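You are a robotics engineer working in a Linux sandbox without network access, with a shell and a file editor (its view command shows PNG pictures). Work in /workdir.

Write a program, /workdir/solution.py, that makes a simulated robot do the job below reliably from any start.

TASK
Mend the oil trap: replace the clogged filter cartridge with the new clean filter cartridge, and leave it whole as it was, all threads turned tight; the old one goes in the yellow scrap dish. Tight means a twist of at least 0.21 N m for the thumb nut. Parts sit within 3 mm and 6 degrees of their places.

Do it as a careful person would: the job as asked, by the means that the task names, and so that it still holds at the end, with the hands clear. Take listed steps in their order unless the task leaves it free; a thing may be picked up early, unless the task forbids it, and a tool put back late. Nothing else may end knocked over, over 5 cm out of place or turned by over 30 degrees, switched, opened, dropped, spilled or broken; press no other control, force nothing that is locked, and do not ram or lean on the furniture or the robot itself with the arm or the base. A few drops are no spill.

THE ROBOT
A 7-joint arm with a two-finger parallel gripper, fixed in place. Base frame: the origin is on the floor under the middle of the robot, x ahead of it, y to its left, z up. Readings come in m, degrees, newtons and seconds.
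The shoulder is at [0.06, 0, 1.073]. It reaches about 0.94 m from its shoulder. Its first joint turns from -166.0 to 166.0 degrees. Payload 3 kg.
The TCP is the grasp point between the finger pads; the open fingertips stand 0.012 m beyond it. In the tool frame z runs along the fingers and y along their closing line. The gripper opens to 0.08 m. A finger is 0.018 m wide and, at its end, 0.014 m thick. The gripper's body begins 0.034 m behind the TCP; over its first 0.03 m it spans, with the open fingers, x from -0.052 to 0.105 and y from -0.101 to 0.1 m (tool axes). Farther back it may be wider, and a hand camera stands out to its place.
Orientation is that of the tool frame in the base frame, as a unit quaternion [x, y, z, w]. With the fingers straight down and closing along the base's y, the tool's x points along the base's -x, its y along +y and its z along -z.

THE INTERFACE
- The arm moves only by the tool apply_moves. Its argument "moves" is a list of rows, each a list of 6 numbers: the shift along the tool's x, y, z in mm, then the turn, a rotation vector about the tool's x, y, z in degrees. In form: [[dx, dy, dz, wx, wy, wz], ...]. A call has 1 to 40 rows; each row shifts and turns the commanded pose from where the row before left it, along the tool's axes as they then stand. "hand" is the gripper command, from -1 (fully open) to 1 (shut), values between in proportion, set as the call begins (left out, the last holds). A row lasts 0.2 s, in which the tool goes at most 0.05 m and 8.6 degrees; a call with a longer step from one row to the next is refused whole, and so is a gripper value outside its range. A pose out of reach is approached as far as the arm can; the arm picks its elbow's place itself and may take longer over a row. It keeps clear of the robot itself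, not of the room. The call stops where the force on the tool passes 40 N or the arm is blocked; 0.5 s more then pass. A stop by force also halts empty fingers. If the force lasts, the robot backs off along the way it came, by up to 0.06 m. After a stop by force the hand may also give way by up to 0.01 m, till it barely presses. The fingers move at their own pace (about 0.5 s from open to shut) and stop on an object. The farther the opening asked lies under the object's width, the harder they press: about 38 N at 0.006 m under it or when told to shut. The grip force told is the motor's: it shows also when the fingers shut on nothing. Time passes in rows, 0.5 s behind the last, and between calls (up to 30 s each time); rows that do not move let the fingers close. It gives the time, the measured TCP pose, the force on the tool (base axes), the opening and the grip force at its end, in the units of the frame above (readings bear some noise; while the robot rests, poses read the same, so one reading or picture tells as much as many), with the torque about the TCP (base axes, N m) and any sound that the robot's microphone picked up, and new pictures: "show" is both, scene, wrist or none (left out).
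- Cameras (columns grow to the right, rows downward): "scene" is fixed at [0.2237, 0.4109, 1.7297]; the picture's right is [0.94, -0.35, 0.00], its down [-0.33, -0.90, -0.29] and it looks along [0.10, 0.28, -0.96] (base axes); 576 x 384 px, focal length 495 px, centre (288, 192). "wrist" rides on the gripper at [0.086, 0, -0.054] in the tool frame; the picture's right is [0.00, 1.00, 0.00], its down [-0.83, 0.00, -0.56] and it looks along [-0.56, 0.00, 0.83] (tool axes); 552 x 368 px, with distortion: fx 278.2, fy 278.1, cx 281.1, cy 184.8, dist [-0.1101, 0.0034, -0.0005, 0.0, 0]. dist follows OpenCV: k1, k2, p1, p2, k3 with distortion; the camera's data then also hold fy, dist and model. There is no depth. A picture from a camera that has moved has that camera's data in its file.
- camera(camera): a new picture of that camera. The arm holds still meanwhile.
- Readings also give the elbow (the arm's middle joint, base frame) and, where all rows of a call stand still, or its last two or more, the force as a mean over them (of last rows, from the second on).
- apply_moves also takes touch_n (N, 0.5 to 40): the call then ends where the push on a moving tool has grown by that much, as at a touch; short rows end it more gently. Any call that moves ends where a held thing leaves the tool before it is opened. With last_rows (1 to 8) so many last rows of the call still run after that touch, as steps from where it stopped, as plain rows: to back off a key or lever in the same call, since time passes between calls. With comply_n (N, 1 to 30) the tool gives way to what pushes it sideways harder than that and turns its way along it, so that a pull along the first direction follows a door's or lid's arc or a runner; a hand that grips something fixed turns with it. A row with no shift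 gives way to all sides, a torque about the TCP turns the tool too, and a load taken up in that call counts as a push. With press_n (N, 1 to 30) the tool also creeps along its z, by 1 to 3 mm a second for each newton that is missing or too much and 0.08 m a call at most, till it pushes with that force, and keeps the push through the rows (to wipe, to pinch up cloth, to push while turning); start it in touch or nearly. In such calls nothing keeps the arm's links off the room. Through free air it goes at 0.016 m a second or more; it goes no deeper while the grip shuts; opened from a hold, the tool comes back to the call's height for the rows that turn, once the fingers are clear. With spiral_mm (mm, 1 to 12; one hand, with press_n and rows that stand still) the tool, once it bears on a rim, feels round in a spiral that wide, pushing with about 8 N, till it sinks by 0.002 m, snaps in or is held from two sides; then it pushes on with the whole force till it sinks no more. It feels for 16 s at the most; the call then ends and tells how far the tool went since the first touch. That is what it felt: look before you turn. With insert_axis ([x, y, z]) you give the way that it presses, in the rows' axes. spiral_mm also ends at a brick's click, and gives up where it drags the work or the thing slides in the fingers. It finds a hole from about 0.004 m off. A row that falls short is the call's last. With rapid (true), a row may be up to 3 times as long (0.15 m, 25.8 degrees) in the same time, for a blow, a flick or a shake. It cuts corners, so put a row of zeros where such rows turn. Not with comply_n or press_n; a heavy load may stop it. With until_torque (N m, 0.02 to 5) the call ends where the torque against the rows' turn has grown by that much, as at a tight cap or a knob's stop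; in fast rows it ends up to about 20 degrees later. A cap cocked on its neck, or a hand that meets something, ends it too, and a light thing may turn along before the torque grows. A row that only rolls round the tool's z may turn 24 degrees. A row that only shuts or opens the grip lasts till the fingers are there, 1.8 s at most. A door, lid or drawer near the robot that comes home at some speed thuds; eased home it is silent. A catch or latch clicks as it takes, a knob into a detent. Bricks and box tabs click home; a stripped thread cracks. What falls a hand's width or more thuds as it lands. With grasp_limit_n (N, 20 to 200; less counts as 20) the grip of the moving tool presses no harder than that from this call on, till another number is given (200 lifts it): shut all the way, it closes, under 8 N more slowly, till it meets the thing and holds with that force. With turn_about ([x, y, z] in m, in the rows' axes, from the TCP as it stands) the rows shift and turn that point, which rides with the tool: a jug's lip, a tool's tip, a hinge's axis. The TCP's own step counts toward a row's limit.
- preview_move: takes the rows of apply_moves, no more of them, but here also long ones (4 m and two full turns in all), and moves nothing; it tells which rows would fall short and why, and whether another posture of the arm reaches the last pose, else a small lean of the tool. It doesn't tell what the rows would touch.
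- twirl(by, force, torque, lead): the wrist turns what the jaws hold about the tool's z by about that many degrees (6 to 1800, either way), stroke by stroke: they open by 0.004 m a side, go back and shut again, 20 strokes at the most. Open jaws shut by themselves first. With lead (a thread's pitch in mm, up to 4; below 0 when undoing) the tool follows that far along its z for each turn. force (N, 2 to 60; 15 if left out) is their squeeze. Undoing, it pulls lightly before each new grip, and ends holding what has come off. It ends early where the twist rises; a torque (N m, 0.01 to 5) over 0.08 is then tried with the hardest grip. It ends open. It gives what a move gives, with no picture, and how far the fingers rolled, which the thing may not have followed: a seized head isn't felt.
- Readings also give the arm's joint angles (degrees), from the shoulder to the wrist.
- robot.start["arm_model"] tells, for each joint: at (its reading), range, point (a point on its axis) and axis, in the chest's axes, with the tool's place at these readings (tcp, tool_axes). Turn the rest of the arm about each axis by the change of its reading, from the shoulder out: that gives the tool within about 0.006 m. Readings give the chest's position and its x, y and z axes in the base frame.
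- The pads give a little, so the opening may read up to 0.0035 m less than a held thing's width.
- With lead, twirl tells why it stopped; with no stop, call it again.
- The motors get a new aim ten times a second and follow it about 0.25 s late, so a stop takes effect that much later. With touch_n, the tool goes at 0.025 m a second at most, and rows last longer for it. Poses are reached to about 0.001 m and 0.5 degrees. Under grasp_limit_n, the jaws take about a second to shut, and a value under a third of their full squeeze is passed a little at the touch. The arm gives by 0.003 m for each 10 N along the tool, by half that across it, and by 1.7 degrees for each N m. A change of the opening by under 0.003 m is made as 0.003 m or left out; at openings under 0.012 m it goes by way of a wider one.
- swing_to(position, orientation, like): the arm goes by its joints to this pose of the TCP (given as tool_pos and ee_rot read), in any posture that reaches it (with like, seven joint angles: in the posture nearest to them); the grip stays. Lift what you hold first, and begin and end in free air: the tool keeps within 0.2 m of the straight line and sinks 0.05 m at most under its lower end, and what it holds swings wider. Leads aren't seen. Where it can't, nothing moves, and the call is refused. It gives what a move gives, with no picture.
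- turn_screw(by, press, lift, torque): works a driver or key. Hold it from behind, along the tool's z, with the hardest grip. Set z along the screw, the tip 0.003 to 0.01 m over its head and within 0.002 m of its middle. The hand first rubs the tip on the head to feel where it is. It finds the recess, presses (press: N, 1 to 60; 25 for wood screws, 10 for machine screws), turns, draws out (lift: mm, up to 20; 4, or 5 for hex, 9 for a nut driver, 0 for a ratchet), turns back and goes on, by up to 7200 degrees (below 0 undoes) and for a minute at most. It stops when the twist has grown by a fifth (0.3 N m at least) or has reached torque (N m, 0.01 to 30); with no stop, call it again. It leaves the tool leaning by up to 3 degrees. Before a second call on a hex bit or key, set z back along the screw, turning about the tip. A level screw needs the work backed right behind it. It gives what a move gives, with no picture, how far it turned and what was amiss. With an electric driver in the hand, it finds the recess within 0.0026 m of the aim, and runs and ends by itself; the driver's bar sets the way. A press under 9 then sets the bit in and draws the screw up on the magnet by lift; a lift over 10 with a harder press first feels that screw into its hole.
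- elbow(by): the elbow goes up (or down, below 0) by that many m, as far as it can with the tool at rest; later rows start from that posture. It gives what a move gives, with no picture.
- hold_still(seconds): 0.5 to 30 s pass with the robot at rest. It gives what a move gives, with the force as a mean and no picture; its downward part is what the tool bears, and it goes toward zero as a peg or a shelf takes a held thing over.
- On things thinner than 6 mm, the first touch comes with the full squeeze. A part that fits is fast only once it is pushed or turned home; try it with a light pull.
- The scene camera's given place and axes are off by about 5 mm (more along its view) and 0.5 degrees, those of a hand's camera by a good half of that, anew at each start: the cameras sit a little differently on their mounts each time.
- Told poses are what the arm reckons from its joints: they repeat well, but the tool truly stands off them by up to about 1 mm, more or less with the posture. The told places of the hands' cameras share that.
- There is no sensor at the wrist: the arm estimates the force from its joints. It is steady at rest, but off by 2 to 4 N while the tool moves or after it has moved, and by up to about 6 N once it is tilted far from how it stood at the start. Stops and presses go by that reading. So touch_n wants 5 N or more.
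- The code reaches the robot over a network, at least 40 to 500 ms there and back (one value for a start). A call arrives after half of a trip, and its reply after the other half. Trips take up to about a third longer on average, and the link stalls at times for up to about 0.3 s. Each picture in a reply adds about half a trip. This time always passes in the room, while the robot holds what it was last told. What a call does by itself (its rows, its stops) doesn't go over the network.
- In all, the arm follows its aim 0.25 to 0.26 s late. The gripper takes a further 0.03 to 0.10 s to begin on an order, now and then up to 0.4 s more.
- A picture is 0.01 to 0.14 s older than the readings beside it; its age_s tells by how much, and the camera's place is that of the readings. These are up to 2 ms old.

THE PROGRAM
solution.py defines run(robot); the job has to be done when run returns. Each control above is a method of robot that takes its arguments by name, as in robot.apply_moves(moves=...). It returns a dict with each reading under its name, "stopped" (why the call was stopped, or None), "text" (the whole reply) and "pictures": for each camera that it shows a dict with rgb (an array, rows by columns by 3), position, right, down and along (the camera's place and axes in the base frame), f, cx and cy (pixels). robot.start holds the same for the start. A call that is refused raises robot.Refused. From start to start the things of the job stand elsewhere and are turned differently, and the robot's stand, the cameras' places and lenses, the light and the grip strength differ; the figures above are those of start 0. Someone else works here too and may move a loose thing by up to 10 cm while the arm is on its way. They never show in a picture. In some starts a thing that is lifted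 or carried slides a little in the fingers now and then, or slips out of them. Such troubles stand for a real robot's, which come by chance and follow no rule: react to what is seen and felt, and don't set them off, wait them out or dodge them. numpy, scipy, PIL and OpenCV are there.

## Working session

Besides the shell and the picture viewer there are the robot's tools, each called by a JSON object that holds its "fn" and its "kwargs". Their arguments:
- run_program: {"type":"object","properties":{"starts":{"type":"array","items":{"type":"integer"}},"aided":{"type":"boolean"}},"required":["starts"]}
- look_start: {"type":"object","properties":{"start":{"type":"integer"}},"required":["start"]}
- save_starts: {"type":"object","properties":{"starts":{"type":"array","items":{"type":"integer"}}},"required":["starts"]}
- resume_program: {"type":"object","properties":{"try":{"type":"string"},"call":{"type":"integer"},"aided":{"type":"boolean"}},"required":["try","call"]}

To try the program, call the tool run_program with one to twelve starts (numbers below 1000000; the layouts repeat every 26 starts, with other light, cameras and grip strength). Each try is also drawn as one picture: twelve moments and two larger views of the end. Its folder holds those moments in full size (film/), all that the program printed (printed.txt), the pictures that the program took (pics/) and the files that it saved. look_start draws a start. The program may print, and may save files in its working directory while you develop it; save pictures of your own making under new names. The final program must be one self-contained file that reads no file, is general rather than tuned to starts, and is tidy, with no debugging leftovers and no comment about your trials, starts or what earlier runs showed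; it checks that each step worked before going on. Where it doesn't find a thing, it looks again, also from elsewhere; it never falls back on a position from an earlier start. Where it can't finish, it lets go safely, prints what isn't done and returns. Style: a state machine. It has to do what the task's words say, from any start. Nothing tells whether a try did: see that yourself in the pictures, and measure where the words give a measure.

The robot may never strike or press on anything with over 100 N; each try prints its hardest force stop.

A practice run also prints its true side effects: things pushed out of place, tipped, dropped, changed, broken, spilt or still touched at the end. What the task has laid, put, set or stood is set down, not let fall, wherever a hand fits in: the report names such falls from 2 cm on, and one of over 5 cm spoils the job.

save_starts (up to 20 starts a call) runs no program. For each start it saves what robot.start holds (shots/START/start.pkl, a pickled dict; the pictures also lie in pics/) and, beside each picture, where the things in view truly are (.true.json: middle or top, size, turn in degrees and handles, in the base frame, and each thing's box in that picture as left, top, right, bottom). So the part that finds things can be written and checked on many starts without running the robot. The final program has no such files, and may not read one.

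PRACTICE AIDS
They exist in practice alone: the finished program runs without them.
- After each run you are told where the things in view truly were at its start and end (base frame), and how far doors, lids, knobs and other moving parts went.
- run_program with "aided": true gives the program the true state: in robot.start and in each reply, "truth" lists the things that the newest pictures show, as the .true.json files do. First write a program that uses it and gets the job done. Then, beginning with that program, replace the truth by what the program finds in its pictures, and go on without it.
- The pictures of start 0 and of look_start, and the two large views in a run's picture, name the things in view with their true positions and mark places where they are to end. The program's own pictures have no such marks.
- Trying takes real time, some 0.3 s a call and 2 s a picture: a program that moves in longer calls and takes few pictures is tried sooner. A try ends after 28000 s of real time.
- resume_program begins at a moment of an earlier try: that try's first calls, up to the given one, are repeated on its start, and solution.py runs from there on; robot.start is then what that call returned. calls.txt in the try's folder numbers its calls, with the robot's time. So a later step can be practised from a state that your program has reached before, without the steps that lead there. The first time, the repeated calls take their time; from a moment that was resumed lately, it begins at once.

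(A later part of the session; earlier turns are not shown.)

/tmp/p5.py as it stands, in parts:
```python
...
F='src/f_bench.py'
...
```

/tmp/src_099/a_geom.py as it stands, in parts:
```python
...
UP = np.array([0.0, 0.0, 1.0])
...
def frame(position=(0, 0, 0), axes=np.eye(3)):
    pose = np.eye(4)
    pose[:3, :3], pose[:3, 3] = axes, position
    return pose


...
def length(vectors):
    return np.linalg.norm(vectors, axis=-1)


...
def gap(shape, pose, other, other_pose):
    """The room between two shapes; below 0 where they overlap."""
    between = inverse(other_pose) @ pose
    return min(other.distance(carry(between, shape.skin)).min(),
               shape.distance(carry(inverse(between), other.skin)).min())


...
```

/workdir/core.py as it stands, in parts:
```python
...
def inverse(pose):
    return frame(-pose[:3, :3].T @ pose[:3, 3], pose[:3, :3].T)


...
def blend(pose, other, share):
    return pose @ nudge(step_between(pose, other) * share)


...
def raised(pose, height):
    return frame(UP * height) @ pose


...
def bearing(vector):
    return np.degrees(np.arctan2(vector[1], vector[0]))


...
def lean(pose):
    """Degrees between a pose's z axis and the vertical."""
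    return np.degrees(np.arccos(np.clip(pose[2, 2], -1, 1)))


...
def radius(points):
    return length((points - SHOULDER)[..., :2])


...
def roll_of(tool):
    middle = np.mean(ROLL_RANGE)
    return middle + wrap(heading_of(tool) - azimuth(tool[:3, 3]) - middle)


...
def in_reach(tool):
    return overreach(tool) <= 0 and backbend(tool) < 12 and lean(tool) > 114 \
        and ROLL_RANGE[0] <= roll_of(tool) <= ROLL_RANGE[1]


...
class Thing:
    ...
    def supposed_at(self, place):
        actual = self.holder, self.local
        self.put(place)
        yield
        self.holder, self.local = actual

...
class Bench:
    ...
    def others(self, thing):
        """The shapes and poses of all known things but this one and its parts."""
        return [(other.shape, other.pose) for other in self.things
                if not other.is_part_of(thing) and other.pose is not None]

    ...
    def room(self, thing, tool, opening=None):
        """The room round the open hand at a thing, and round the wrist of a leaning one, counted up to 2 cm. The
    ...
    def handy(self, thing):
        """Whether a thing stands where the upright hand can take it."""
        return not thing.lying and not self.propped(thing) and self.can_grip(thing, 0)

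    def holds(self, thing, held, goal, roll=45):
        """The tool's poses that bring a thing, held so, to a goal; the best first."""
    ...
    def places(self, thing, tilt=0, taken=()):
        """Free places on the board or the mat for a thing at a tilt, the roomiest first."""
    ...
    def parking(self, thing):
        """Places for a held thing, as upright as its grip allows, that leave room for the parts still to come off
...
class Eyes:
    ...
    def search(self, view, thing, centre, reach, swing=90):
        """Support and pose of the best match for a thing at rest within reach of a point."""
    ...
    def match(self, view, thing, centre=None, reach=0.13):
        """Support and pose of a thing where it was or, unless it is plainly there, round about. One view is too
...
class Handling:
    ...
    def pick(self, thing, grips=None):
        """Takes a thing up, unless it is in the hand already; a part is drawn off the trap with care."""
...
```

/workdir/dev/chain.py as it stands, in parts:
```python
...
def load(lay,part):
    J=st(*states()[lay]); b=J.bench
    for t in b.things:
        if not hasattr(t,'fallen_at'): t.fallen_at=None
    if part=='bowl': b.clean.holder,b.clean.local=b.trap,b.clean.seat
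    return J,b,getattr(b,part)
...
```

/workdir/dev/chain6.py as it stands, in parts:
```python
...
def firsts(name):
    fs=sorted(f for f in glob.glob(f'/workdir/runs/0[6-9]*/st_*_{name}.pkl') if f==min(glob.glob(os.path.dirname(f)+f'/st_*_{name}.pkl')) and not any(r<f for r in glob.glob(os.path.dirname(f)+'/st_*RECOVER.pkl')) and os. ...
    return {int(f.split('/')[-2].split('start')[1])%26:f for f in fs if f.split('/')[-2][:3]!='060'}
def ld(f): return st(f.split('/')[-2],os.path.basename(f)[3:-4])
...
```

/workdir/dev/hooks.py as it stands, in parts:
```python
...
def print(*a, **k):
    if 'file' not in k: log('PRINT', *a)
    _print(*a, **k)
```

```bash
cd /workdir && cat dev/chain6.py dev/chain7.py; cat > /tmp/q.py <<'E'
import sys; sys.path.insert(0,"/workdir/dev"); from r import *
rows={}
for f in sorted(glob.glob('/workdir/runs/*/st_*_READY_CARTRIDGE.pkl')):
    d=os.path.dirname(f)
    if not os.path.exists(d+'/st_000_SURVEY.pkl') or f!=min(glob.glob(d+'/st_*_READY_CARTRIDGE.pkl')): continue
    try: s=pickle.load(open(f,'rb'))
    except Exception: continue
    T=s['things']; n=int(d.split('start')[1])
    if T['board']['local'] is None: continue
    B=T['board']['local']; I=inverse(B)
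    def f3(p): return '%6.3f %6.3f %4.0f'%(p[0,3],p[1,3],bearing(p[:3,0]))
    rows[n]='%2d %4d  B %s | T %s | C %s %3.0f| D %s'%(n%26,n,f3(B),f3(I@T['oil trap']['local']),f3(I@T['clean cartridge']['local']),lean(T['clean cartridge']['local']),f3(I@T['scrap dish']['local']))
print(len(rows))
for n in sorted(rows,key=lambda n:(n%26,n)): print(rows[n])
E
python3 /tmp/q.py; nproc; ls shots | wc -l
```

```text
"planner-level: the standing cartridge is moved by someone. chain6.py STATE n"
__name__='x'
exec(open('/workdir/dev/chain.py').read())
def firsts(name):
    fs=sorted(f for f in glob.glob(f'/workdir/runs/0[6-9]*/st_*_{name}.pkl') if f==min(glob.glob(os.path.dirname(f)+f'/st_*_{name}.pkl')) and not any(r<f for r in glob.glob(os.path.dirname(f)+'/st_*RECOVER.pkl')) and os.path.exists(os.path.dirname(f)+'/st_000_SURVEY.pkl'))
    return {int(f.split('/')[-2].split('start')[1])%26:f for f in fs if f.split('/')[-2][:3]!='060'}
def ld(f): return st(f.split('/')[-2],os.path.basename(f)[3:-4])
def moved(b,th,P,rng):
    for _ in range(200):
        q=frame(rng.uniform(.03,.1)*turn('z',rng.uniform(0,360))[:,0])@P; d=b.inside(b.board,carry(q,th.shape.skin))
        if (d.min()>0 if underside(th.shape,P)>.724 else d.max()<0 and d.min()>-.09) and all(gap(th.shape,q,*o)>0.004 for o in b.others(th)+b.fixtures(b.trap)): return q
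    return P
if sys.argv[0].endswith('chain6.py'):
  by=firsts(sys.argv[1]); tot={}
  for lay in sorted(by):
    J=ld(by[lay]); b=J.bench; th=b.clean; P=th.pose; rng=np.random.default_rng(lay); out={}
    if sys.argv[1]=='READY_CARTRIDGE' and b.handy(th): continue
    r0=radius(th.middle); ly=th.lying
    for i in range(int(sys.argv[2])):
        th.put(moved(b,th,P,rng))
        if next(b.grips(th),None) is not None: k='ok'
        elif next(b.grips(th,60),None) is not None: k='steep'
        else:
            T=b.trap.pose; b.trap.put(frame((5,5,0))); k='trap' if next(b.grips(th,60),None) is not None else 'far' if radius(th.middle)>0.87 else 'other'; b.trap.put(T)
        out.setdefault(k,[]).append(int(radius(th.middle)*1e3)); tot[k]=tot.get(k,0)+1
    print(lay,'%.3f'%r0,'lying'*int(ly),{k:len(v) if k=='ok' else sorted(v) for k,v in out.items()},flush=True)
  print(tot)
"planner-level: moved standing cartridge, whole ready_cartridge + bring_trap_near. chain7.py n"
__name__='x'
_a=sys.argv[0] if 'sys' in globals() else None
exec(open('/workdir/dev/chain6.py').read())
class Mock2(Mock):
    def travel(self,g): pass
    def look_again(self,t): pass
    def carry_trap(self,place):
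        trap=self.bench.trap
        if next((g for g in self.bench.grips(trap) if in_reach(place@inverse(trap.pose)@g)),None) is None: raise Trouble('G')
        self.line+='T%d>'%(1e3*length((place-trap.pose)[:3,3])); trap.put(place)
    def slide_board(self,point):
        b=self.bench; p=b.peg.middle; M=frame(point,turn('z',-9))@frame(-p); self.line+='B>'
        for t in (b.board,b.dish,b.clean,b.trap): t.put(M@t.pose)
by=firsts('READY_CARTRIDGE'); tot={}
for lay in (list(map(int,sys.argv[2:])) or sorted(by)):
    J=ld(by[lay]); b=J.bench; th=b.clean; P=th.pose; T=b.trap.pose; B=b.board.pose; D=b.dish.pose; rng=np.random.default_rng(lay); out=[]
    if b.handy(th): continue
    H=J.handling; H.__class__=Mock2; tool=H.arm.pose
    for i in range(int(sys.argv[1])):
        b.trap.put(T); b.board.put(B); b.dish.put(D); H.arm.pose=tool; th.put(moved(b,th,P,rng)); H.line=''; r=radius(th.middle); t0=time.time()
        if next(b.grips(th),None) is not None: tot['easy']=tot.get('easy',0)+1; continue
        try: J.ready_cartridge(); J.bring_trap_near(); k='ok'
        except Trouble as e: k=str(e)[:8]
        tot[k]=tot.get(k,0)+1; out.append('%d:%s%s(%ds)'%(r*1e3,H.line,k,time.time()-t0))
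    print(lay,out,flush=True)
print(tot)
180
 0    0  B  0.309  0.706   -0 | T  0.017 -0.034   19 | C  0.260 -0.085   85  90| D -0.190  0.075    1
 0   26  B  0.311  0.704    0 | T  0.013 -0.031   18 | C  0.259 -0.081   86  90| D -0.192  0.081   -0
 0   52  B  0.309  0.704    0 | T  0.016 -0.032   18 | C  0.262 -0.087   84  90| D -0.189  0.080    0
 0  234  B  0.310  0.704    0 | T  0.015 -0.032   18 | C -0.326 -0.088  -98  90| D -0.190  0.081   -0
 0  312  B  0.310  0.704    0 | T  0.016 -0.032   18 | C  0.257 -0.088   86  90| D -0.189  0.080   -0
 0  338  B  0.310  0.704    1 | T  0.015 -0.035   17 | C  0.022 -0.040   17   0| D -0.190  0.080    0
 0  364  B  0.309  0.703    0 | T  0.016 -0.031   17 | C  0.260 -0.088 -127  90| D -0.190  0.081   -0
 0  416  B  0.311  0.703    0 | T  0.015 -0.031   18 | C  0.256 -0.088   88  90| D -0.190  0.081    0
 0  442  B  0.309  0.704   -0 | T  0.017 -0.032   18 | C  0.259 -0.088   87  90| D -0.190  0.080   -0
 0  546  B  0.311  0.704    0 | T  0.015 -0.032   18 | C  0.259 -0.088   87  90| D -0.190  0.081   -0
 1    1  B  0.606  0.252  -88 | T -0.015  0.079  171 | C  0.122 -0.034   88   0| D -0.190  0.081   -0
 1   27  B  0.607  0.255  -88 | T -0.015  0.078  171 | C  0.121 -0.034   88   0| D -0.189  0.080   -0
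 1  313  B  0.607  0.258  -88 | T -0.011  0.078  170 | C  0.123 -0.036   88   0| D -0.184  0.082   -0
 1  365  B  0.607  0.253  -89 | T -0.015  0.078  171 | C  0.121 -0.034   89   0| D -0.189  0.080    0
 1  417  B  0.607  0.253  -88 | T -0.016  0.078  171 | C  0.121 -0.034   88   0| D -0.190  0.081    0
 1  547  B  0.608  0.252  -88 | T -0.016  0.077  171 | C  0.120 -0.034   88   0| D -0.190  0.079   -0
 2    2  B  0.372  0.706    0 | T -0.052 -0.069  -13 | C  0.132  0.039   -0   0| D -0.190  0.078   -1
 2   28  B  0.368  0.707    0 | T -0.048 -0.070  -12 | C  0.136  0.039   -0   0| D -0.189  0.080   -1
 2  314  B  0.369  0.706    0 | T -0.048 -0.070  -13 | C  0.135  0.039   -0   0| D -0.189  0.079   -0
 2  366  B  0.371  0.708   -1 | T -0.048 -0.072  -12 | C  0.137  0.039    1   0| D -0.191  0.077   -0
 2  418  B  0.368  0.706   -0 | T -0.047 -0.070  -12 | C  0.137  0.039    0   0| D -0.189  0.080   -0
 2  548  B  0.368  0.706    0 | T -0.048 -0.069  -13 | C  0.136  0.040   -0   0| D -0.190  0.080    0
 3    3  B  0.371  0.614    1 | T -0.087 -0.055   -3 | C  0.096 -0.043   -1   0| D -0.188  0.080    0
 3   29  B  0.374  0.616    2 | T -0.091 -0.057   -3 | C  0.094 -0.045   -2   0| D -0.193  0.078   -1
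 3  315  B  0.371  0.614    2 | T -0.088 -0.054   -3 | C  0.096 -0.043   -2   0| D -0.190  0.082    0
 3  367  B  0.371  0.613    1 | T -0.087 -0.054   -3 | C  0.096 -0.043   -1   0| D -0.189  0.081   -0
 3  393  B  0.373  0.614    1 | T -0.089 -0.055   -3 | C  0.095 -0.043   -1   0| D -0.193  0.081    1
 3  419  B  0.369  0.615    2 | T -0.085 -0.055   -3 | C  0.097 -0.043   -2   0| D -0.186  0.079    0
 3  549  B  0.371  0.614    2 | T -0.087 -0.055   -3 | C  0.096 -0.043   -2   0| D -0.189  0.080    0
 4    4  B  0.326  0.706   -3 | T  0.026  0.042   51 | C  0.218 -0.013    3   0| D -0.189  0.080    0
 4   30  B  0.329  0.707   -2 | T  0.023  0.040   51 | C  0.218 -0.016    2   0| D -0.194  0.077   -1
 4  316  B  0.326  0.706   -3 | T  0.026  0.042   51 | C  0.218 -0.012    3   0| D -0.187  0.081    0
 4  368  B  0.328  0.708   -3 | T  0.023  0.041   52 | C  0.218 -0.015    3   0| D -0.194  0.078    0
 4  420  B  0.328  0.706   -3 | T  0.024  0.042   51 | C  0.218 -0.014    3   0| D -0.190  0.080   -0
 4  524  B  0.332  0.705   -3 | T  0.020  0.042   52 | C  0.219 -0.011    3   0| D -0.195  0.077   -0
 4  550  B  0.326  0.708   -3 | T  0.026  0.042   51 | C  0.218 -0.014    3   0| D -0.188  0.080   -0
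 5    5  B  0.443  0.606   -4 | T  0.066  0.053  -16 | C  0.122 -0.059    4   0| D -0.187  0.079    0
 5   31  B  0.447  0.606   -5 | T  0.061  0.055  -15 | C  0.118 -0.057    5   0| D -0.193  0.075    1
 5  317  B  0.444  0.605   -4 | T  0.065  0.055  -16 | C  0.121 -0.058    4   0| D -0.187  0.080   -1
 5  369  B  0.443  0.606   -4 | T  0.066  0.054  -15 | C  0.122 -0.060    4   0| D -0.189  0.078    0
 5  525  B  0.447  0.605   -4 | T  0.063  0.054  -16 | C  0.118 -0.059    4   0| D -0.188  0.079    1
 5  551  B  0.449  0.603   -4 | T  0.061  0.055  -16 | C  0.115 -0.057    4   0| D -0.191  0.079    0
 6    6  B  0.344  0.551    5 | T  0.119  0.075    8 | C  0.114 -0.084   -5   0| D -0.147  0.015   74
 6  318  B  0.344  0.552    5 | T  0.119  0.074    8 | C  0.114 -0.086   -5   0| D -0.148  0.014   74
 6  370  B  0.344  0.550    5 | T  0.118  0.076    7 | C  0.113 -0.084   -5   0| D -0.150  0.015   74
 6  526  B  0.346  0.552    5 | T  0.116  0.074    7 | C  0.112 -0.084   -5   0| D -0.149  0.014   74
 6  552  B  0.342  0.550    5 | T  0.120  0.075    8 | C  0.115 -0.084   -5   0| D -0.148  0.015   74
 7    7  B  0.355  0.700    2 | T  0.009 -0.046    3 | C  0.173 -0.012   -2   0| D -0.190  0.080   -1
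 7   33  B  0.354  0.700    3 | T  0.009 -0.046    2 | C  0.173 -0.012   -3   0| D -0.189  0.080    0
 7  319  B  0.356  0.701    3 | T  0.007 -0.046    2 | C  0.169 -0.013   -3   0| D -0.191  0.079    0
 7  345  B  0.356  0.700    2 | T  0.009 -0.046    2 | C  0.005 -0.049    2   0| D -0.173  0.095  -89
 7  371  B  0.351  0.702    3 | T  0.012 -0.047    3 | C  0.176 -0.013   -3   0| D -0.191  0.080    1
 7  527  B  0.352  0.700    3 | T  0.010 -0.045    3 | C  0.174 -0.012   -3   0| D -0.189  0.080   -0
 7  553  B  0.352  0.701    3 | T  0.010 -0.046    2 | C  0.173 -0.012   -3   0| D -0.188  0.080    0
 7  579  B  0.354  0.700    3 | T  0.009 -0.045    3 | C  0.173 -0.011   -3   0| D -0.189  0.081    0
 8    8  B  0.193  0.666  -47 | T  0.054  0.078   -3 | C  0.011 -0.035   47   0| D -0.128 -0.019   -3
 8   34  B  0.195  0.668  -47 | T  0.057  0.074   -4 | C  0.013 -0.037   47   0| D -0.126 -0.020   -4
 8  320  B  0.195  0.666  -47 | T  0.054  0.076   -3 | C  0.011 -0.035   47   0| D -0.127 -0.019   -4
 8  528  B  0.192  0.667  -48 | T  0.057  0.078   -3 | C  0.013 -0.035   48   0| D -0.125 -0.020   -4
 8  554  B  0.193  0.666  -48 | T  0.055  0.078   -3 | C  0.012 -0.035   48   0| D -0.127 -0.019   -4
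 9    9  B  0.407  0.655   -4 | T  0.055  0.031   -6 | C  0.129 -0.059    4   0| D -0.150 -0.015   -6
 9   35  B  0.407  0.653   -3 | T  0.055  0.032   -6 | C  0.129 -0.058    3   0| D -0.150 -0.015   -7
 9  321  B  0.408  0.654   -3 | T  0.055  0.031   -6 | C  0.129 -0.058    3   0| D -0.149 -0.015   -7
 9  529  B  0.404  0.652   -3 | T  0.057  0.033   -6 | C  0.132 -0.057    3   0| D -0.148 -0.014   -6
 9  555  B  0.405  0.656   -5 | T  0.056  0.030   -5 | C  0.131 -0.059    5   0| D -0.151 -0.017   -6
 9  581  B  0.410  0.654   -3 | T  0.052  0.031   -7 | C  0.126 -0.058    3   0| D -0.151 -0.016   -7
10   10  B  0.147  0.701    3 | T  0.138  0.048   28 | C  0.032 -0.081   -3   0| D -0.097  0.065   53
10  322  B  0.146  0.701    3 | T  0.138  0.049   27 | C  0.033 -0.078   -3   0| D -0.095  0.066   53
10  348  B  0.147  0.700    3 | T  0.138  0.050   27 | C  0.032 -0.079   -3   0| D -0.097  0.066   53
10  400  B  0.149  0.700    3 | T  0.137  0.049   27 | C  0.032 -0.078   -3   0| D -0.097  0.067   53
10  530  B  0.145  0.702    3 | T  0.139  0.047   27 | C  0.035 -0.079   -3   0| D -0.092  0.064   53
10  556  B  0.147  0.700    3 | T  0.138  0.049   28 | C  0.033 -0.078   -3   0| D -0.096  0.067   53
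11   11  B  0.458  0.607    0 | T -0.002 -0.051  -21 | C  0.256 -0.020   -0   0| D -0.191  0.076    1
11  323  B  0.464  0.604   -0 | T -0.007 -0.048  -21 | C  0.245 -0.022    0   0| D -0.193  0.080    0
11  349  B  0.459  0.605   -0 | T -0.002 -0.049  -20 | C  0.249 -0.024    0   0| D -0.189  0.080   -0
11  401  B  0.457  0.601   -0 | T -0.001 -0.046  -21 | C  0.255 -0.020    0   0| D -0.189  0.082   -1
11  505  B  0.458  0.605    0 | T -0.001 -0.049  -21 | C  0.249 -0.024   -0   0| D -0.189  0.080    1
11  531  B  0.463  0.604   -0 | T -0.006 -0.048  -21 | C  0.244 -0.023    0   0| D -0.190  0.079    0
11  557  B  0.459  0.605    0 | T -0.003 -0.048  -20 | C  0.248 -0.023   -0   0| D -0.189  0.080   -0
12   12  B  0.638  0.166  -45 | T  0.146  0.060    2 | C  0.223 -0.046   45   0| D -0.109  0.058  116
12  324  B  0.639  0.166  -45 | T  0.145  0.061    3 | C  0.222 -0.045   45   0| D -0.109  0.057  115
12  350  B  0.639  0.162  -44 | T  0.142  0.061    2 | C  0.219 -0.044   44   0| D -0.110  0.059  115
12  402  B  0.637  0.163  -45 | T  0.142  0.064    3 | C  0.220 -0.042   45   0| D -0.112  0.061  115
12  532  B  0.639  0.163  -45 | T  0.142  0.062    3 | C  0.220 -0.045   45   0| D -0.113  0.058  115
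12  558  B  0.638  0.165  -46 | T  0.143  0.063    4 | C  0.220 -0.042   46   0| D -0.110  0.061  113
13   13  B  0.433  0.604   -5 | T  0.022  0.003   -3 | C  0.176 -0.028    5   0| D -0.190  0.078    0
13   39  B  0.438  0.604   -4 | T  0.018  0.003   -3 | C  0.174 -0.029    4   0| D -0.194  0.076    0
13  325  B  0.435  0.601   -4 | T  0.021  0.006   -4 | C  0.175 -0.026    4   0| D -0.188  0.080   -0
13  351  B  0.434  0.600   -3 | T  0.022  0.007   -4 | C  0.175 -0.025    3   0| D -0.184  0.081   -1
13  403  B  0.436  0.601   -5 | T  0.020  0.006   -3 | C  0.175 -0.026    5   0| D -0.190  0.078   -0
13  533  B  0.434  0.601   -4 | T  0.021  0.006   -3 | C  0.174 -0.026    4   0| D -0.189  0.081   -0
13  559  B  0.436  0.600   -4 | T  0.021  0.006   -4 | C  0.174 -0.026    4   0| D -0.188  0.080   -0
14   14  B  0.260  0.703   -0 | T  0.029  0.058   25 | C  0.205 -0.024    0   0| D -0.190  0.080    0
14  300  B  0.261  0.707   -0 | T  0.029  0.055   25 | C  0.205 -0.026    0   0| D -0.191  0.077    0
14  326  B  0.260  0.706   -1 | T  0.029  0.056   25 | C  0.206 -0.027    1   0| D -0.196  0.077    0
14  352  B  0.259  0.703   -0 | T  0.030  0.058   25 | C  0.206 -0.024    0   0| D -0.190  0.081   -0
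14  404  B  0.259  0.703    0 | T  0.030  0.058   24 | C  0.206 -0.024   -0   0| D -0.190  0.081    0
14  534  B  0.256  0.706    0 | T  0.033  0.055   26 | C  0.207 -0.025   -0   0| D -0.183  0.079   -0
14  560  B  0.263  0.706    0 | T  0.026  0.056   25 | C  0.204 -0.026   -0   0| D -0.193  0.077    0
15   15  B  0.262  0.613   -2 | T  0.093  0.072  -13 | C  0.024 -0.073    2   0| D -0.110  0.069  -10
15  301  B  0.261  0.612   -2 | T  0.095  0.073  -13 | C  0.028 -0.071    2   0| D -0.105  0.069   -7
15  327  B  0.264  0.610   -1 | T  0.094  0.074  -14 | C  0.027 -0.070    1   0| D -0.106  0.070   -7
15  353  B  0.259  0.612   -2 | T  0.097  0.073  -13 | C  0.029 -0.072    2   0| D -0.106  0.070   -6
15  405  B  0.265  0.612   -1 | T  0.091  0.073  -13 | C  0.025 -0.069    1   0| D -0.107  0.070   -7
15  535  B  0.263  0.611   -2 | T  0.093  0.074  -13 | C  0.026 -0.071    2   0| D -0.107  0.067   -8
15  561  B  0.261  0.614   -2 | T  0.094  0.072  -13 | C  0.026 -0.073    2   0| D -0.110  0.067   -5
16   42  B  0.318  0.652   -1 | T -0.045 -0.072    7 | C  0.170  0.009    1   0| D -0.190  0.081    0
16  302  B  0.317  0.652   -1 | T -0.045 -0.073    7 | C  0.172  0.008    1   0| D -0.188  0.080    0
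16  328  B  0.320  0.653   -1 | T -0.047 -0.074    7 | C  0.169  0.009    1   0| D -0.192  0.081    0
16  354  B  0.318  0.652   -1 | T -0.046 -0.072    7 | C  0.168  0.009    1   0| D -0.189  0.080   -0
16  406  B  0.318  0.652   -1 | T -0.046 -0.073    7 | C  0.168  0.008    1   0| D -0.189  0.079   -0
16  536  B  0.319  0.653   -1 | T -0.046 -0.074    7 | C  0.169  0.009    1   0| D -0.191  0.079    0
16  562  B  0.317  0.651   -1 | T -0.045 -0.072    7 | C  0.170  0.009    1   0| D -0.190  0.080    0
17   69  B  0.341  0.654    4 | T  0.002  0.060   23 | C  0.242 -0.086   -4   0| D -0.189  0.079   -0
17   95  B  0.337  0.653    4 | T  0.005  0.060   23 | C  0.245 -0.088   -4   0| D -0.191  0.081    0
17  303  B  0.336  0.657    4 | T  0.007  0.056   23 | C  0.244 -0.088   -4   0| D -0.183  0.078   -0
17  329  B  0.337  0.658    4 | T  0.006  0.056   23 | C  0.246 -0.091   -4   0| D -0.182  0.074   -0
17  355  B  0.342  0.656    4 | T  0.000  0.058   23 | C  0.245 -0.087   -4   0| D -0.193  0.076    1
17  407  B  0.340  0.655    4 | T  0.003  0.058   23 | C  0.243 -0.088   -4   0| D -0.190  0.080   -0
17  537  B  0.342  0.654    4 | T  0.002  0.060   23 | C  0.243 -0.089   -4   0| D -0.191  0.080   -1
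17  563  B  0.342  0.655    4 | T  0.001  0.059   23 | C  0.245 -0.087   -4   0| D -0.193  0.076    1
18   18  B  0.255  0.759   -2 | T -0.013 -0.058  -27 | C  0.232 -0.071    2   0| D -0.190  0.080   -0
18  304  B  0.258  0.759   -2 | T -0.014 -0.059  -27 | C  0.232 -0.072    2   0| D -0.190  0.080   -0
18  330  B  0.255  0.759   -2 | T -0.012 -0.060  -27 | C  0.228 -0.071    2   0| D -0.186  0.080   -0
18  356  B  0.254  0.759   -2 | T -0.011 -0.059  -27 | C  0.232 -0.071    2   0| D -0.186  0.079   -0
18  408  B  0.257  0.758   -2 | T -0.013 -0.058  -27 | C  0.232 -0.071    2   0| D -0.190  0.081   -1
18  538  B  0.254  0.759   -2 | T -0.010 -0.059  -27 | C  0.231 -0.070    2   0| D -0.187  0.080   -0
18  564  B  0.256  0.759   -2 | T -0.013 -0.059  -27 | C  0.231 -0.071    2   0| D -0.188  0.080    0
19   19  B  0.349  0.703   -4 | T  0.007 -0.023   41 | C  0.189  0.028    4   0| D -0.191  0.079   -0
19   45  B  0.345  0.702   -4 | T  0.011 -0.022   41 | C  0.193  0.028    4   0| D -0.189  0.081   -0
19  305  B  0.345  0.704   -4 | T  0.010 -0.023   41 | C  0.190  0.027    4   0| D -0.188  0.081   -0
19  331  B  0.349  0.705   -4 | T  0.007 -0.024   41 | C  0.186  0.026    4   0| D -0.190  0.080   -1
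19  357  B  0.345  0.706   -5 | T  0.011 -0.025   42 | C  0.191  0.027    5   0| D -0.190  0.079    0
19  409  B  0.345  0.703   -5 | T  0.010 -0.022   41 | C  0.191  0.028    5   0| D -0.190  0.081    0
19  539  B  0.345  0.703   -4 | T  0.010 -0.023   41 | C  0.190  0.027    4   0| D -0.189  0.081    0
19  565  B  0.346  0.703   -4 | T  0.009 -0.023   41 | C  0.191  0.028    4   0| D -0.190  0.082   -1
20   46  B  0.308  0.605   -1 | T  0.148  0.061   15 | C  0.246 -0.068    1   0| D -0.081 -0.005   34
20  306  B  0.312  0.604    0 | T  0.146  0.060   14 | C  0.243 -0.068   -0   0| D -0.081 -0.006   34
20  332  B  0.309  0.603   -0 | T  0.148  0.063   14 | C  0.247 -0.067    0   0| D -0.081 -0.005   34
20  358  B  0.311  0.605   -0 | T  0.146  0.061   14 | C  0.244 -0.067    0   0| D -0.082 -0.005   34
20  410  B  0.310  0.604    0 | T  0.147  0.061   14 | C  0.245 -0.068   -0   0| D -0.081 -0.006   34
20  540  B  0.311  0.603    0 | T  0.146  0.062   14 | C  0.244 -0.067   -0   0| D -0.081 -0.005   34
20  566  B  0.312  0.603    1 | T  0.147  0.061   13 | C  0.244 -0.068   -1   0| D -0.081 -0.005   34
21   47  B  0.274  0.501    5 | T  0.133  0.054    9 | C  0.001 -0.046   -5   0| D -0.130 -0.034  -20
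21  307  B  0.275  0.502    4 | T  0.132  0.055   10 | C  0.000 -0.047   -4   0| D -0.133 -0.035  -20
21  333  B  0.277  0.501    5 | T  0.131  0.054    9 | C -0.001 -0.047   -5   0| D -0.134 -0.035  -20
21  359  B  0.286  0.501    5 | T  0.122  0.055    9 | C -0.009 -0.045   -5   0| D -0.138 -0.034  -20
21  411  B  0.275  0.502    4 | T  0.132  0.056   10 | C -0.001 -0.047   -4   0| D -0.134 -0.035  -20
21  541  B  0.275  0.501    5 | T  0.134  0.054    9 | C  0.001 -0.049   -5   0| D -0.133 -0.037  -20
21  567  B  0.274  0.501    4 | T  0.133  0.056   10 | C  0.000 -0.046   -4   0| D -0.135 -0.035  -18
22   22  B  0.435  0.670   -0 | T -0.016 -0.028   -5 | C  0.178  0.010    0   0| D -0.104  0.089   90
22   48  B  0.435  0.669   -0 | T -0.015 -0.027   -5 | C  0.178  0.012    0   0| D -0.104  0.090  -90
22  308  B  0.434  0.668    0 | T -0.014 -0.026   -5 | C  0.179  0.012   -0   0| D -0.103  0.091  -90
22  334  B  0.434  0.669   -0 | T -0.015 -0.028   -5 | C  0.178  0.011    0   0| D -0.103  0.089  -90
22  360  B  0.434  0.670   -0 | T -0.014 -0.028   -5 | C  0.178  0.011    0   0| D -0.102  0.088  -90
22  412  B  0.433  0.668   -1 | T -0.015 -0.028   -5 | C  0.178  0.011    1   0| D -0.103  0.089  -90
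22  516  B  0.437  0.668    0 | T -0.017 -0.027   -5 | C  0.177  0.013   -0   0| D -0.109  0.093  -89
22  542  B  0.433  0.669    0 | T -0.014 -0.027   -5 | C  0.178  0.012   -0   0| D -0.102  0.089  -90
22  568  B  0.431  0.670   -1 | T -0.012 -0.028   -5 | C  0.179  0.011    1   0| D -0.101  0.089   90
23   49  B  0.371  0.620   -3 | T  0.004  0.083   -0 | C  0.105 -0.053    3   0| D -0.185  0.072    0
23  309  B  0.374  0.616   -1 | T  0.004  0.088   -2 | C  0.105 -0.054    1   0| D -0.190  0.081   -0
23  335  B  0.374  0.615   -1 | T  0.004  0.087   -2 | C  0.104 -0.053    1   0| D -0.187  0.079    0
23  361  B  0.377  0.615   -1 | T  0.001  0.088   -2 | C  0.101 -0.053    1   0| D -0.187  0.081    1
23  387  B  0.375  0.615   -1 | T  0.002  0.088   -3 | C  0.102 -0.055    1   0| D -0.189  0.081    0
23  413  B  0.376  0.616   -2 | T  0.001  0.087   -1 | C  0.103 -0.056    2   0| D -0.190  0.076   -0
23  543  B  0.373  0.616   -2 | T  0.004  0.088   -2 | C  0.104 -0.054    2   0| D -0.189  0.080   -0
23  569  B  0.378  0.613   -2 | T -0.002  0.090   -1 | C  0.101 -0.053    2   0| D -0.200  0.078    1
24   24  B  0.236  0.711   -1 | T  0.006 -0.026  -19 | C  0.204 -0.061    1   0| D -0.188  0.080    0
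24  310  B  0.239  0.710   -0 | T  0.004 -0.025  -20 | C  0.204 -0.060    0   0| D -0.191  0.081    0
24  362  B  0.239  0.711   -0 | T  0.005 -0.026  -20 | C  0.204 -0.062    0   0| D -0.191  0.080   -0
24  388  B  0.235  0.709   -0 | T  0.007 -0.024  -19 | C  0.207 -0.060    0   0| D -0.190  0.081   -0
24  414  B  0.236  0.710   -1 | T  0.006 -0.025  -19 | C  0.203 -0.060    1   0| D -0.189  0.080    0
24  544  B  0.236  0.711   -0 | T  0.007 -0.027  -19 | C  0.204 -0.062    0   0| D -0.188  0.080   -0
24  570  B  0.237  0.709   -1 | T  0.007 -0.024  -19 | C  0.204 -0.060    1   0| D -0.188  0.077    0
25   25  B  0.253  0.650    0 | T  0.008 -0.043   33 | C  0.235 -0.071   -0   0| D -0.188  0.080   -0
25  311  B  0.253  0.649    1 | T  0.007 -0.043   33 | C  0.236 -0.070   -1   0| D -0.191  0.081   -1
25  363  B  0.250  0.650    1 | T  0.011 -0.044   33 | C  0.245 -0.070   -1   0| D -0.190  0.081    0
25  415  B  0.259  0.649    0 | T  0.002 -0.043   33 | C  0.230 -0.069   -0   0| D -0.194  0.079   -1
25  545  B  0.253  0.649    0 | T  0.007 -0.043   32 | C  0.236 -0.071   -0   0| D -0.191  0.081   -1
25  571  B  0.252  0.651    0 | T  0.008 -0.045   33 | C  0.235 -0.072   -0   0| D -0.189  0.079    0
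2
138
```

```bash
cd /workdir && cat > /tmp/q.py <<'E'
import glob,os,re,collections
batches=['041','048','054','057','061','063','064','068','069','070','075','077','079','084','086','089','094','095','099']
C=collections.Counter(); F=collections.Counter(); n=0; fails=[]
for b in batches:
    for d in sorted(glob.glob(f'/workdir/runs/{b}_start*')):
        try: t=open(d+'/printed.txt').read()
        except Exception: continue
        n+=1
        sl=[re.match(r'Trying to ([^:]*):',l).group(1) for l in t.split('\n') if l.startswith('Trying') and ('left the tool' in l or 'slipped out' in l)]
        bad='Not done' in t
        for s in sl: C[s]+=1
        if bad:
            step=re.search(r'Not done: ([^;.]*)',t).group(1); fails.append((os.path.basename(d),int(d.split('start')[1])%26,step,sl))
            if step in sl: F[step]+=1
print(n)
for s in C: print(s,C[s],F[s])
for f in fails: print(f)
E
python3 /tmp/q.py
```

```text
214
fit the clean cartridge 13 2
fit the bowl 8 1
fit the clamp bar 2 0
take off the thumb nuts 6 1
take off the clamp bar 2 0
stand the clean cartridge within reach 6 4
screw on the thumb nuts 5 1
put the clogged cartridge in the scrap dish 2 0
take off the bowl 1 1
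('041_start24', 24, 'fit the clean cartridge', ['fit the clean cartridge'])
('041_start33', 7, 'fit the bowl', ['fit the bowl'])
('048_start301', 15, 'take off the thumb nuts', [])
('048_start303', 17, 'screw on the thumb nuts', [])
('048_start306', 20, 'fit the clamp bar', [])
('048_start307', 21, 'screw on the thumb nuts', ['take off the thumb nuts'])
('054_start331', 19, 'fit the clamp bar', ['take off the clamp bar', 'fit the bowl'])
('061_start348', 10, 'check the work', [])
('061_start358', 20, 'check the work', [])
('063_start368', 4, 'stand the clean cartridge within reach', ['stand the clean cartridge within reach'])
('068_start400', 10, 'put the clogged cartridge in the scrap dish', [])
('068_start401', 11, 'stand the clean cartridge within reach', [])
('068_start402', 12, 'screw on the thumb nuts', ['fit the clean cartridge', 'screw on the thumb nuts'])
('068_start403', 13, 'screw on the thumb nuts', ['put the clogged cartridge in the scrap dish', 'fit the bowl'])
('068_start404', 14, 'fit the clamp bar', [])
('068_start405', 15, 'take off the bowl', [])
('068_start406', 16, 'fit the bowl', [])
('068_start407', 17, 'screw on the thumb nuts', ['take off the thumb nuts'])
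('069_start408', 18, 'take off the thumb nuts', [])
('069_start409', 19, 'take off the thumb nuts', ['take off the thumb nuts'])
('069_start410', 20, 'take off the thumb nuts', [])
('069_start411', 21, 'take off the thumb nuts', [])
('069_start412', 22, 'take off the thumb nuts', [])
('069_start413', 23, 'take off the thumb nuts', [])
('070_start312', 0, 'fit the clean cartridge', ['fit the clean cartridge'])
('075_start505', 11, 'stand the clean cartridge within reach', [])
('077_start312', 0, 'stand the clean cartridge within reach', ['stand the clean cartridge within reach'])
('084_start531', 11, 'stand the clean cartridge within reach', ['stand the clean cartridge within reach'])
('086_start312', 0, 'take off the bowl', [])
('086_start356', 18, 'take off the bowl', ['take off the bowl'])
('089_start539', 19, 'stand the clean cartridge within reach', [])
('089_start542', 22, 'stand the clean cartridge within reach', [])
('095_start562', 16, 'fit the clean cartridge', [])
('095_start568', 22, 'stand the clean cartridge within reach', [])
('099_start579', 7, 'stand the clean cartridge within reach', ['stand the clean cartridge within reach'])
('099_start581', 9, 'bring the trap within reach', [])
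```

```bash
cd /workdir && cat src/a_geom.py | sed -n 28,223p; cat > dev/low.py <<'E'
"which staging layouts allow a low straight carry"
__name__='x'
exec(open('/workdir/dev/chain6.py').read())
by=firsts('READY_CARTRIDGE')
for lay in sorted(by):
    J=ld(by[lay]); b=J.bench; th=b.clean; H=J.handling; H.__class__=Mock
    if b.handy(th) or th.lying: continue
    t0=time.time(); P=th.pose; H.pick(th); tool=P@inverse(th.local); H.arm.pose=tool
    taken=[]
    for part in (b.bar,b.bowl): taken += [(part.shape, p) for p in b.places(part, taken=taken)[:1]]
    res=[]
    for tk in (taken,[]):
        pl=b.places(th,0,tk); ok=[]
        for i,p in enumerate(pl):
            d=(p-P)[:3,3]
            if length(d)>0.2: continue
            sh=[frame(0.012*UP+s*d*(1,1,0)) for s in np.linspace(1,0.1,8)]
            if in_reach(frame(d)@tool) and all(b.room(th,s@tool)>0.008 and min(gap(th.shape,s@P,*o) for o in b.others(th))>0.008 for s in sh):
                with th.supposed_at(p):
                    if b.handy(th): ok.append((i,int(radius(p[:3,3])*1e3),int(length(d)*1e3),int(p[2,3]*1e3)))
        res.append((len(pl),len(ok),ok[:2],min(ok,key=lambda o:o[1]) if ok else None))
    print(lay,'r %.3f lean %.0f'%(radius(P[:3,3]),lean(tool)),res,'%.0fs'%(time.time()-t0),flush=True)
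E
python3 dev/low.py
```

```text
    """Axes whose z leans toward the base's x by an angle, while their own x stays level."""
    return turn("zy", (90, degrees))


def frame(position=(0, 0, 0), axes=np.eye(3)):
    pose = np.eye(4)
    pose[:3, :3], pose[:3, 3] = axes, position
    return pose


def upright(x, y, z, yaw=0.0):
    return frame((x, y, z), turn("z", yaw))


def nudge(step):
    """The pose of a shift (m) and a rotation vector (degrees)."""
    return frame(step[:3], Rotation.from_rotvec(step[3:], degrees=True).as_matrix())


def inverse(pose):
    return frame(-pose[:3, :3].T @ pose[:3, 3], pose[:3, :3].T)


def step_between(pose, other):
    step = inverse(pose) @ other
    return np.r_[step[:3, 3], Rotation.from_matrix(step[:3, :3]).as_rotvec(degrees=True)]


def blend(pose, other, share):
    return pose @ nudge(step_between(pose, other) * share)


def close_by(pose, other, distance=0.008, angle=8):
    step = step_between(pose, other)
    return length(step[:3]) < distance and length(step[3:]) < angle


def carry(pose, points):
    return np.asarray(points) @ pose[:3, :3].T + pose[:3, 3]


def carry_all(poses, points):
    return np.einsum("nij,pj->npi", poses[:, :3, :3], points, optimize=True) + poses[:, None, :3, 3]


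def raised(pose, height):
    return frame(UP * height) @ pose


def length(vectors):
    return np.linalg.norm(vectors, axis=-1)


def bearing(vector):
    return np.degrees(np.arctan2(vector[1], vector[0]))


def wrap(degrees, period=360.0):
    return (degrees + period / 2) % period - period / 2


def lean(pose):
    """Degrees between a pose's z axis and the vertical."""
    return np.degrees(np.arccos(np.clip(pose[2, 2], -1, 1)))


class Solid:
    """A prism along z over a rounded rectangle: a box, a cylinder or a tray."""

    def __init__(self, foot, top, half=(0, 0), radius=0.0, at=(0, 0)):
        self.foot, self.top, self.radius = foot, top, radius
        self.half, self.at = np.array(half, float), np.array(at, float)

    def moved(self, shift):
        return Solid(self.foot + shift[2], self.top + shift[2], self.half, self.radius, self.at + shift[:2])

    def beside(self, points):
        out = np.abs(points[..., :2] - self.at) - self.half
        return length(np.maximum(out, 0)) + np.minimum(out.max(-1), 0) - self.radius

    def distance(self, points):
        return np.maximum(self.beside(points), np.maximum(self.foot - points[..., 2], points[..., 2] - self.top))

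    def hides(self, points, eye, margin):
        """Whether the prism, grown by a margin, lies between the points and the eye."""
        ways = eye - points + 1e-9
        ends = (np.array([self.foot - margin, self.top + margin]) - points[:, 2:]) / ways[:, 2:]
        level = length(ways[:, :2])
        nearest = ((self.at - points[:, :2]) * ways[:, :2]).sum(1) / level ** 2
        reach = (length(self.half) + self.radius + margin) / level
        first = np.max([ends.min(1), nearest - reach, 0.001 / length(ways)], 0)
        last = np.min([ends.max(1), nearest + reach, np.ones(len(points))], 0)
        path = points + np.linspace(first, last, 11)[..., None] * ways
        return (first < last) & (self.beside(path) < margin).any(0)

    def rim(self, z, spacing):
        """Line pieces (middle, direction) round the prism at a height."""
        middles, ways = [], []
        for quarter in range(4):
            spin = turn("z", 90 * quarter)[:2, :2]
            across, along = np.roll(self.half, quarter)
            for share in shares(2 * along, spacing):
                middles.append(spin @ (across + self.radius, along * (2 * share - 1)))
                ways.append(spin[:, 1])
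            for share in shares(self.radius * np.pi / 2, spacing):
                out = turn("z", 90 * share)[:2, :2]
                middles.append(spin @ ((across, along) + self.radius * out[:, 0]))
                ways.append(spin @ out[:, 1])
        return np.insert(np.array(middles) + self.at, 2, z, 1), np.insert(np.array(ways), 2, 0, 1)

    def flanks(self, eye, spacing):
        """Line pieces of the two sides that bound a cylinder as seen from the eye."""
        sight = eye[:2] - self.at
        swing = np.degrees(np.arccos(min(1.0, self.radius / length(sight))))
        middles = [(*(self.at + self.radius * turn("z", bearing(sight) + side * swing)[:2, 0]),
                    self.foot + share * (self.top - self.foot))
                   for side in (-1, 1) for share in shares(self.top - self.foot, spacing)]
        return np.array(middles), np.tile(UP, (len(middles), 1))


def shares(span, spacing):
    count = int(np.ceil(span / spacing))
    return (np.arange(count) + 0.5) / max(count, 1)


class Shape:
    """The solids that a thing fills, and the edges and the colour by which a camera knows it."""

    def __init__(self, solids, lines=(), flanks=(), spots=(), paint=None, glass=False, crisp=0.85):
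        self.solids, self.lines, self.flanks = solids, list(lines), flanks
        self.spots, self.paint, self.glass = np.array(spots), paint, glass
        self.crisp = crisp  # the support that a good picture gives its outline
        self.round = bool(flanks)
        self.height = max(solid.top for solid in solids)
        self.middle = UP * (self.height + min(solid.foot for solid in solids)) / 2
        self.span = max(length(np.abs(solid.at) + solid.half) + solid.radius for solid in solids)
        self.half_width = max(solid.half[1] + solid.radius for solid in solids)

    @cached_property
    def skin(self):
        return np.vstack([solid.rim(z, 0.008)[0] for solid in self.solids
                          for z in np.linspace(solid.foot, solid.top, 2 + int((solid.top - solid.foot) / 0.025))])

    def lies(self, pose):
        """Whether it is on its side at a pose."""
        return abs(pose[2, 2]) < (0.55 if self.round else abs(pose[2, 1]))

    def flipped(self, pose):
        return pose @ frame(2 * self.middle, turn("y", 180))

    def levelled(self, pose):
        """A pose, turned about the shape's middle until it stands or lies level."""
        upward = pose[2, 2] * pose[:3, 2]
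        if self.lies(pose):
            upward = UP - pose[2, 2] * pose[:3, 2] if self.round else pose[2, 1] * pose[:3, 1]
        pivot = frame(carry(pose, self.middle), turn("z", bearing(upward)))
        return pivot @ frame(axes=turn("y", -bearing((upward[2], length(upward[:2]))))) @ inverse(pivot) @ pose

    def with_part(self, shape, place, outlined):
        """This shape with an upright part on it, whose edges may count as its own."""
        whole = copy(self)
        whole.solids = self.solids + [solid.moved(place[:3, 3]) for solid in shape.solids]
        if outlined:
            whole.lines = self.lines + [(carry(place, points), ways @ place[:3, :3].T) for points, ways in shape.lines]
        return whole

    def distance(self, points):
        return np.min([solid.distance(points) for solid in self.solids], axis=0)

    def hides(self, points, eye, margin=-0.0002):
        """Whether the shape lies between the points and the eye (all in its own frame)."""
        return np.any([solid.hides(points, eye, margin) for solid in self.solids], axis=0)

    def edges(self, eye):
        """The edge pieces that show from the eye; of glass only the outer contour."""
        pieces = self.lines + [solid.flanks(eye, 0.002) for solid in self.flanks]
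        points, ways = (np.vstack(column) for column in zip(*pieces))
        keep = ~self.hides(points, eye)
        if self.glass:
            keep &= ~self.hides(points, 2 * points - eye)
        return points[keep], ways[keep]


def gap(shape, pose, other, other_pose):
    """The room between two shapes; below 0 where they overlap."""
    between = inverse(other_pose) @ pose
    return min(other.distance(carry(between, shape.skin)).min(),
               shape.distance(carry(inverse(between), other.skin)).min())


def underside(shape, pose):
    return carry(pose, shape.skin)[:, 2].min()


def summit(shape, pose):
    return carry(pose, shape.skin)[:, 2].max()
2 r 0.868 lean 150 [(136, 6, [(79, 775, 172, 728), (87, 768, 169, 728)], (118, 756, 164, 728)), (253, 9, [(179, 775, 172, 728), (180, 743, 161, 728)], (180, 743, 161, 728))] 6s
4 r 0.837 lean 160 [(278, 93, [(0, 694, 143, 728), (1, 697, 143, 728)], (44, 639, 197, 720)), (491, 113, [(0, 689, 174, 728), (1, 694, 165, 728)], (281, 639, 197, 720))] 56s
7 r 0.838 lean 160 [(163, 1, [(150, 772, 192, 720)], (150, 772, 192, 720)), (268, 1, [(255, 772, 192, 720)], (255, 772, 192, 720))] 5s
11 r 0.870 lean 150 [(189, 21, [(42, 680, 198, 720), (44, 688, 193, 720)], (42, 680, 198, 720)), (318, 21, [(151, 680, 198, 720), (154, 688, 193, 720)], (151, 680, 198, 720))] 10s
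18 r 0.801 lean 170 [(146, 49, [(0, 748, 53, 728), (3, 756, 44, 728)], (14, 627, 193, 720)), (269, 63, [(71, 703, 119, 728), (73, 708, 110, 728)], (116, 627, 193, 720))] 22s
19 r 0.862 lean 150 [(199, 27, [(56, 751, 144, 728), (61, 757, 145, 728)], (104, 705, 162, 728)), (360, 36, [(75, 690, 171, 728), (78, 696, 166, 728)], (75, 690, 171, 728))] 18s
22 r 0.874 lean 140 [(254, 0, [], None), (425, 0, [], None)] 3s
```

```bash
cd /workdir && cat > dev/low.py <<'E'
"which staging layouts allow a low straight carry"
__name__='x'
exec(open('/workdir/dev/chain6.py').read())
by=firsts('READY_CARTRIDGE')
for lay in (2,4,7,11,18,19,22):
    J=ld(by[lay]); b=J.bench; th=b.clean; H=J.handling; H.__class__=Mock
    t0=time.time(); P=th.pose; H.pick(th); tool=P@inverse(th.local); H.arm.pose=tool
    def free(hold,lift):
        a,c=raised(tool,lift),raised(hold,tool[2,3]-hold[2,3]+lift)
        for s in (0.5,0.25,0.75,0.12,0.37,0.62,0.87,1):
            t=blend(a,c,s)
            if not in_reach(t) or b.room(th,t)<0.008 or min(gap(th.shape,t@th.local,*o) for o in b.others(th))<0.008: return False
        return True
    out=[]
    for i,p in enumerate(b.parking(th)):
        if lean(p)>1: break
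        hs=b.holds(th,th.local,p,roll_of(tool))
        for lift in (0.012,0.03,0.05):
            k=next((k for k,h in enumerate(hs) if free(h,lift)),None)
            if k is not None: out.append((i,k,lift,int(radius(p[:3,3])*1e3),int(length((p-P)[:3,3])*1e3),int(p[2,3]*1e3),int(roll_of(hs[k])-roll_of(tool)),int(time.time()-t0))); break
        if sum(o[2]==0.012 for o in out)>3: break
    print(lay,'r %.3f lean %.0f'%(radius(P[:3,3]),lean(tool)),i,[o for o in out if o[2]==0.012][:4],[o for o in out if o[2]==0.03][:2],[o for o in out if o[2]==0.05][:2],'%.0fs'%(time.time()-t0),flush=True)
E
python3 dev/low.py
```

```text
2 r 0.868 lean 150 50 [(42, 14, 0.012, 657, 233, 720, 120, 38), (46, 11, 0.012, 670, 231, 720, 80, 40), (49, 5, 0.012, 689, 231, 720, 30, 42), (50, 0, 0.012, 696, 231, 720, 0, 43)] [] [(26, 18, 0.05, 639, 239, 720, 140, 25)] 43s
4 r 0.837 lean 160 3 [(0, 0, 0.012, 694, 143, 728, 0, 1), (1, 0, 0.012, 697, 143, 728, 0, 2), (2, 0, 0.012, 689, 150, 728, 0, 2), (3, 0, 0.012, 734, 141, 728, 0, 3)] [] [] 3s
7 r 0.838 lean 160 33 [(26, 26, 0.012, 676, 179, 720, -80, 30), (28, 14, 0.012, 682, 177, 720, -70, 32), (31, 12, 0.012, 689, 176, 720, -60, 36), (33, 12, 0.012, 696, 176, 720, -60, 38)] [(12, 26, 0.03, 663, 184, 720, -80, 13), (22, 26, 0.03, 670, 181, 720, -80, 25)] [(11, 25, 0.05, 657, 187, 720, -80, 11)] 38s
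11 r 0.870 lean 150 13 [(0, 0, 0.012, 717, 152, 728, 60, 2), (2, 1, 0.012, 710, 160, 728, 70, 3), (11, 17, 0.012, 596, 274, 720, 120, 15), (13, 12, 0.012, 604, 266, 720, 100, 17)] [] [(5, 15, 0.05, 575, 299, 720, 110, 7), (6, 16, 0.05, 568, 307, 720, 110, 9)] 18s
18 r 0.801 lean 170 9 [(0, 0, 0.012, 748, 53, 728, 0, 1), (3, 0, 0.012, 756, 44, 728, 0, 3), (8, 0, 0.012, 615, 218, 720, 0, 8), (9, 0, 0.012, 611, 227, 720, 0, 8)] [] [(1, 0, 0.05, 586, 343, 720, 0, 2), (2, 0, 0.05, 584, 353, 720, 0, 3)] 9s
19 r 0.862 lean 150 18 [(14, 0, 0.012, 630, 233, 720, 0, 13), (15, 0, 0.012, 624, 238, 720, 0, 14), (16, 1, 0.012, 618, 243, 720, 10, 15), (18, 3, 0.012, 613, 249, 720, 20, 16)] [(11, 7, 0.03, 644, 232, 728, 69, 10)] [(12, 3, 0.05, 569, 318, 720, 20, 12), (13, 3, 0.05, 565, 326, 720, 20, 13)] 17s
22 r 0.874 lean 140 179 [(85, 13, 0.012, 778, 139, 728, -39, 65)] [(84, 12, 0.03, 764, 139, 728, -39, 65), (174, 8, 0.03, 723, 199, 720, -40, 128)] [(60, 18, 0.05, 686, 214, 720, -49, 50), (164, 18, 0.05, 686, 214, 720, -49, 122)] 133s
```

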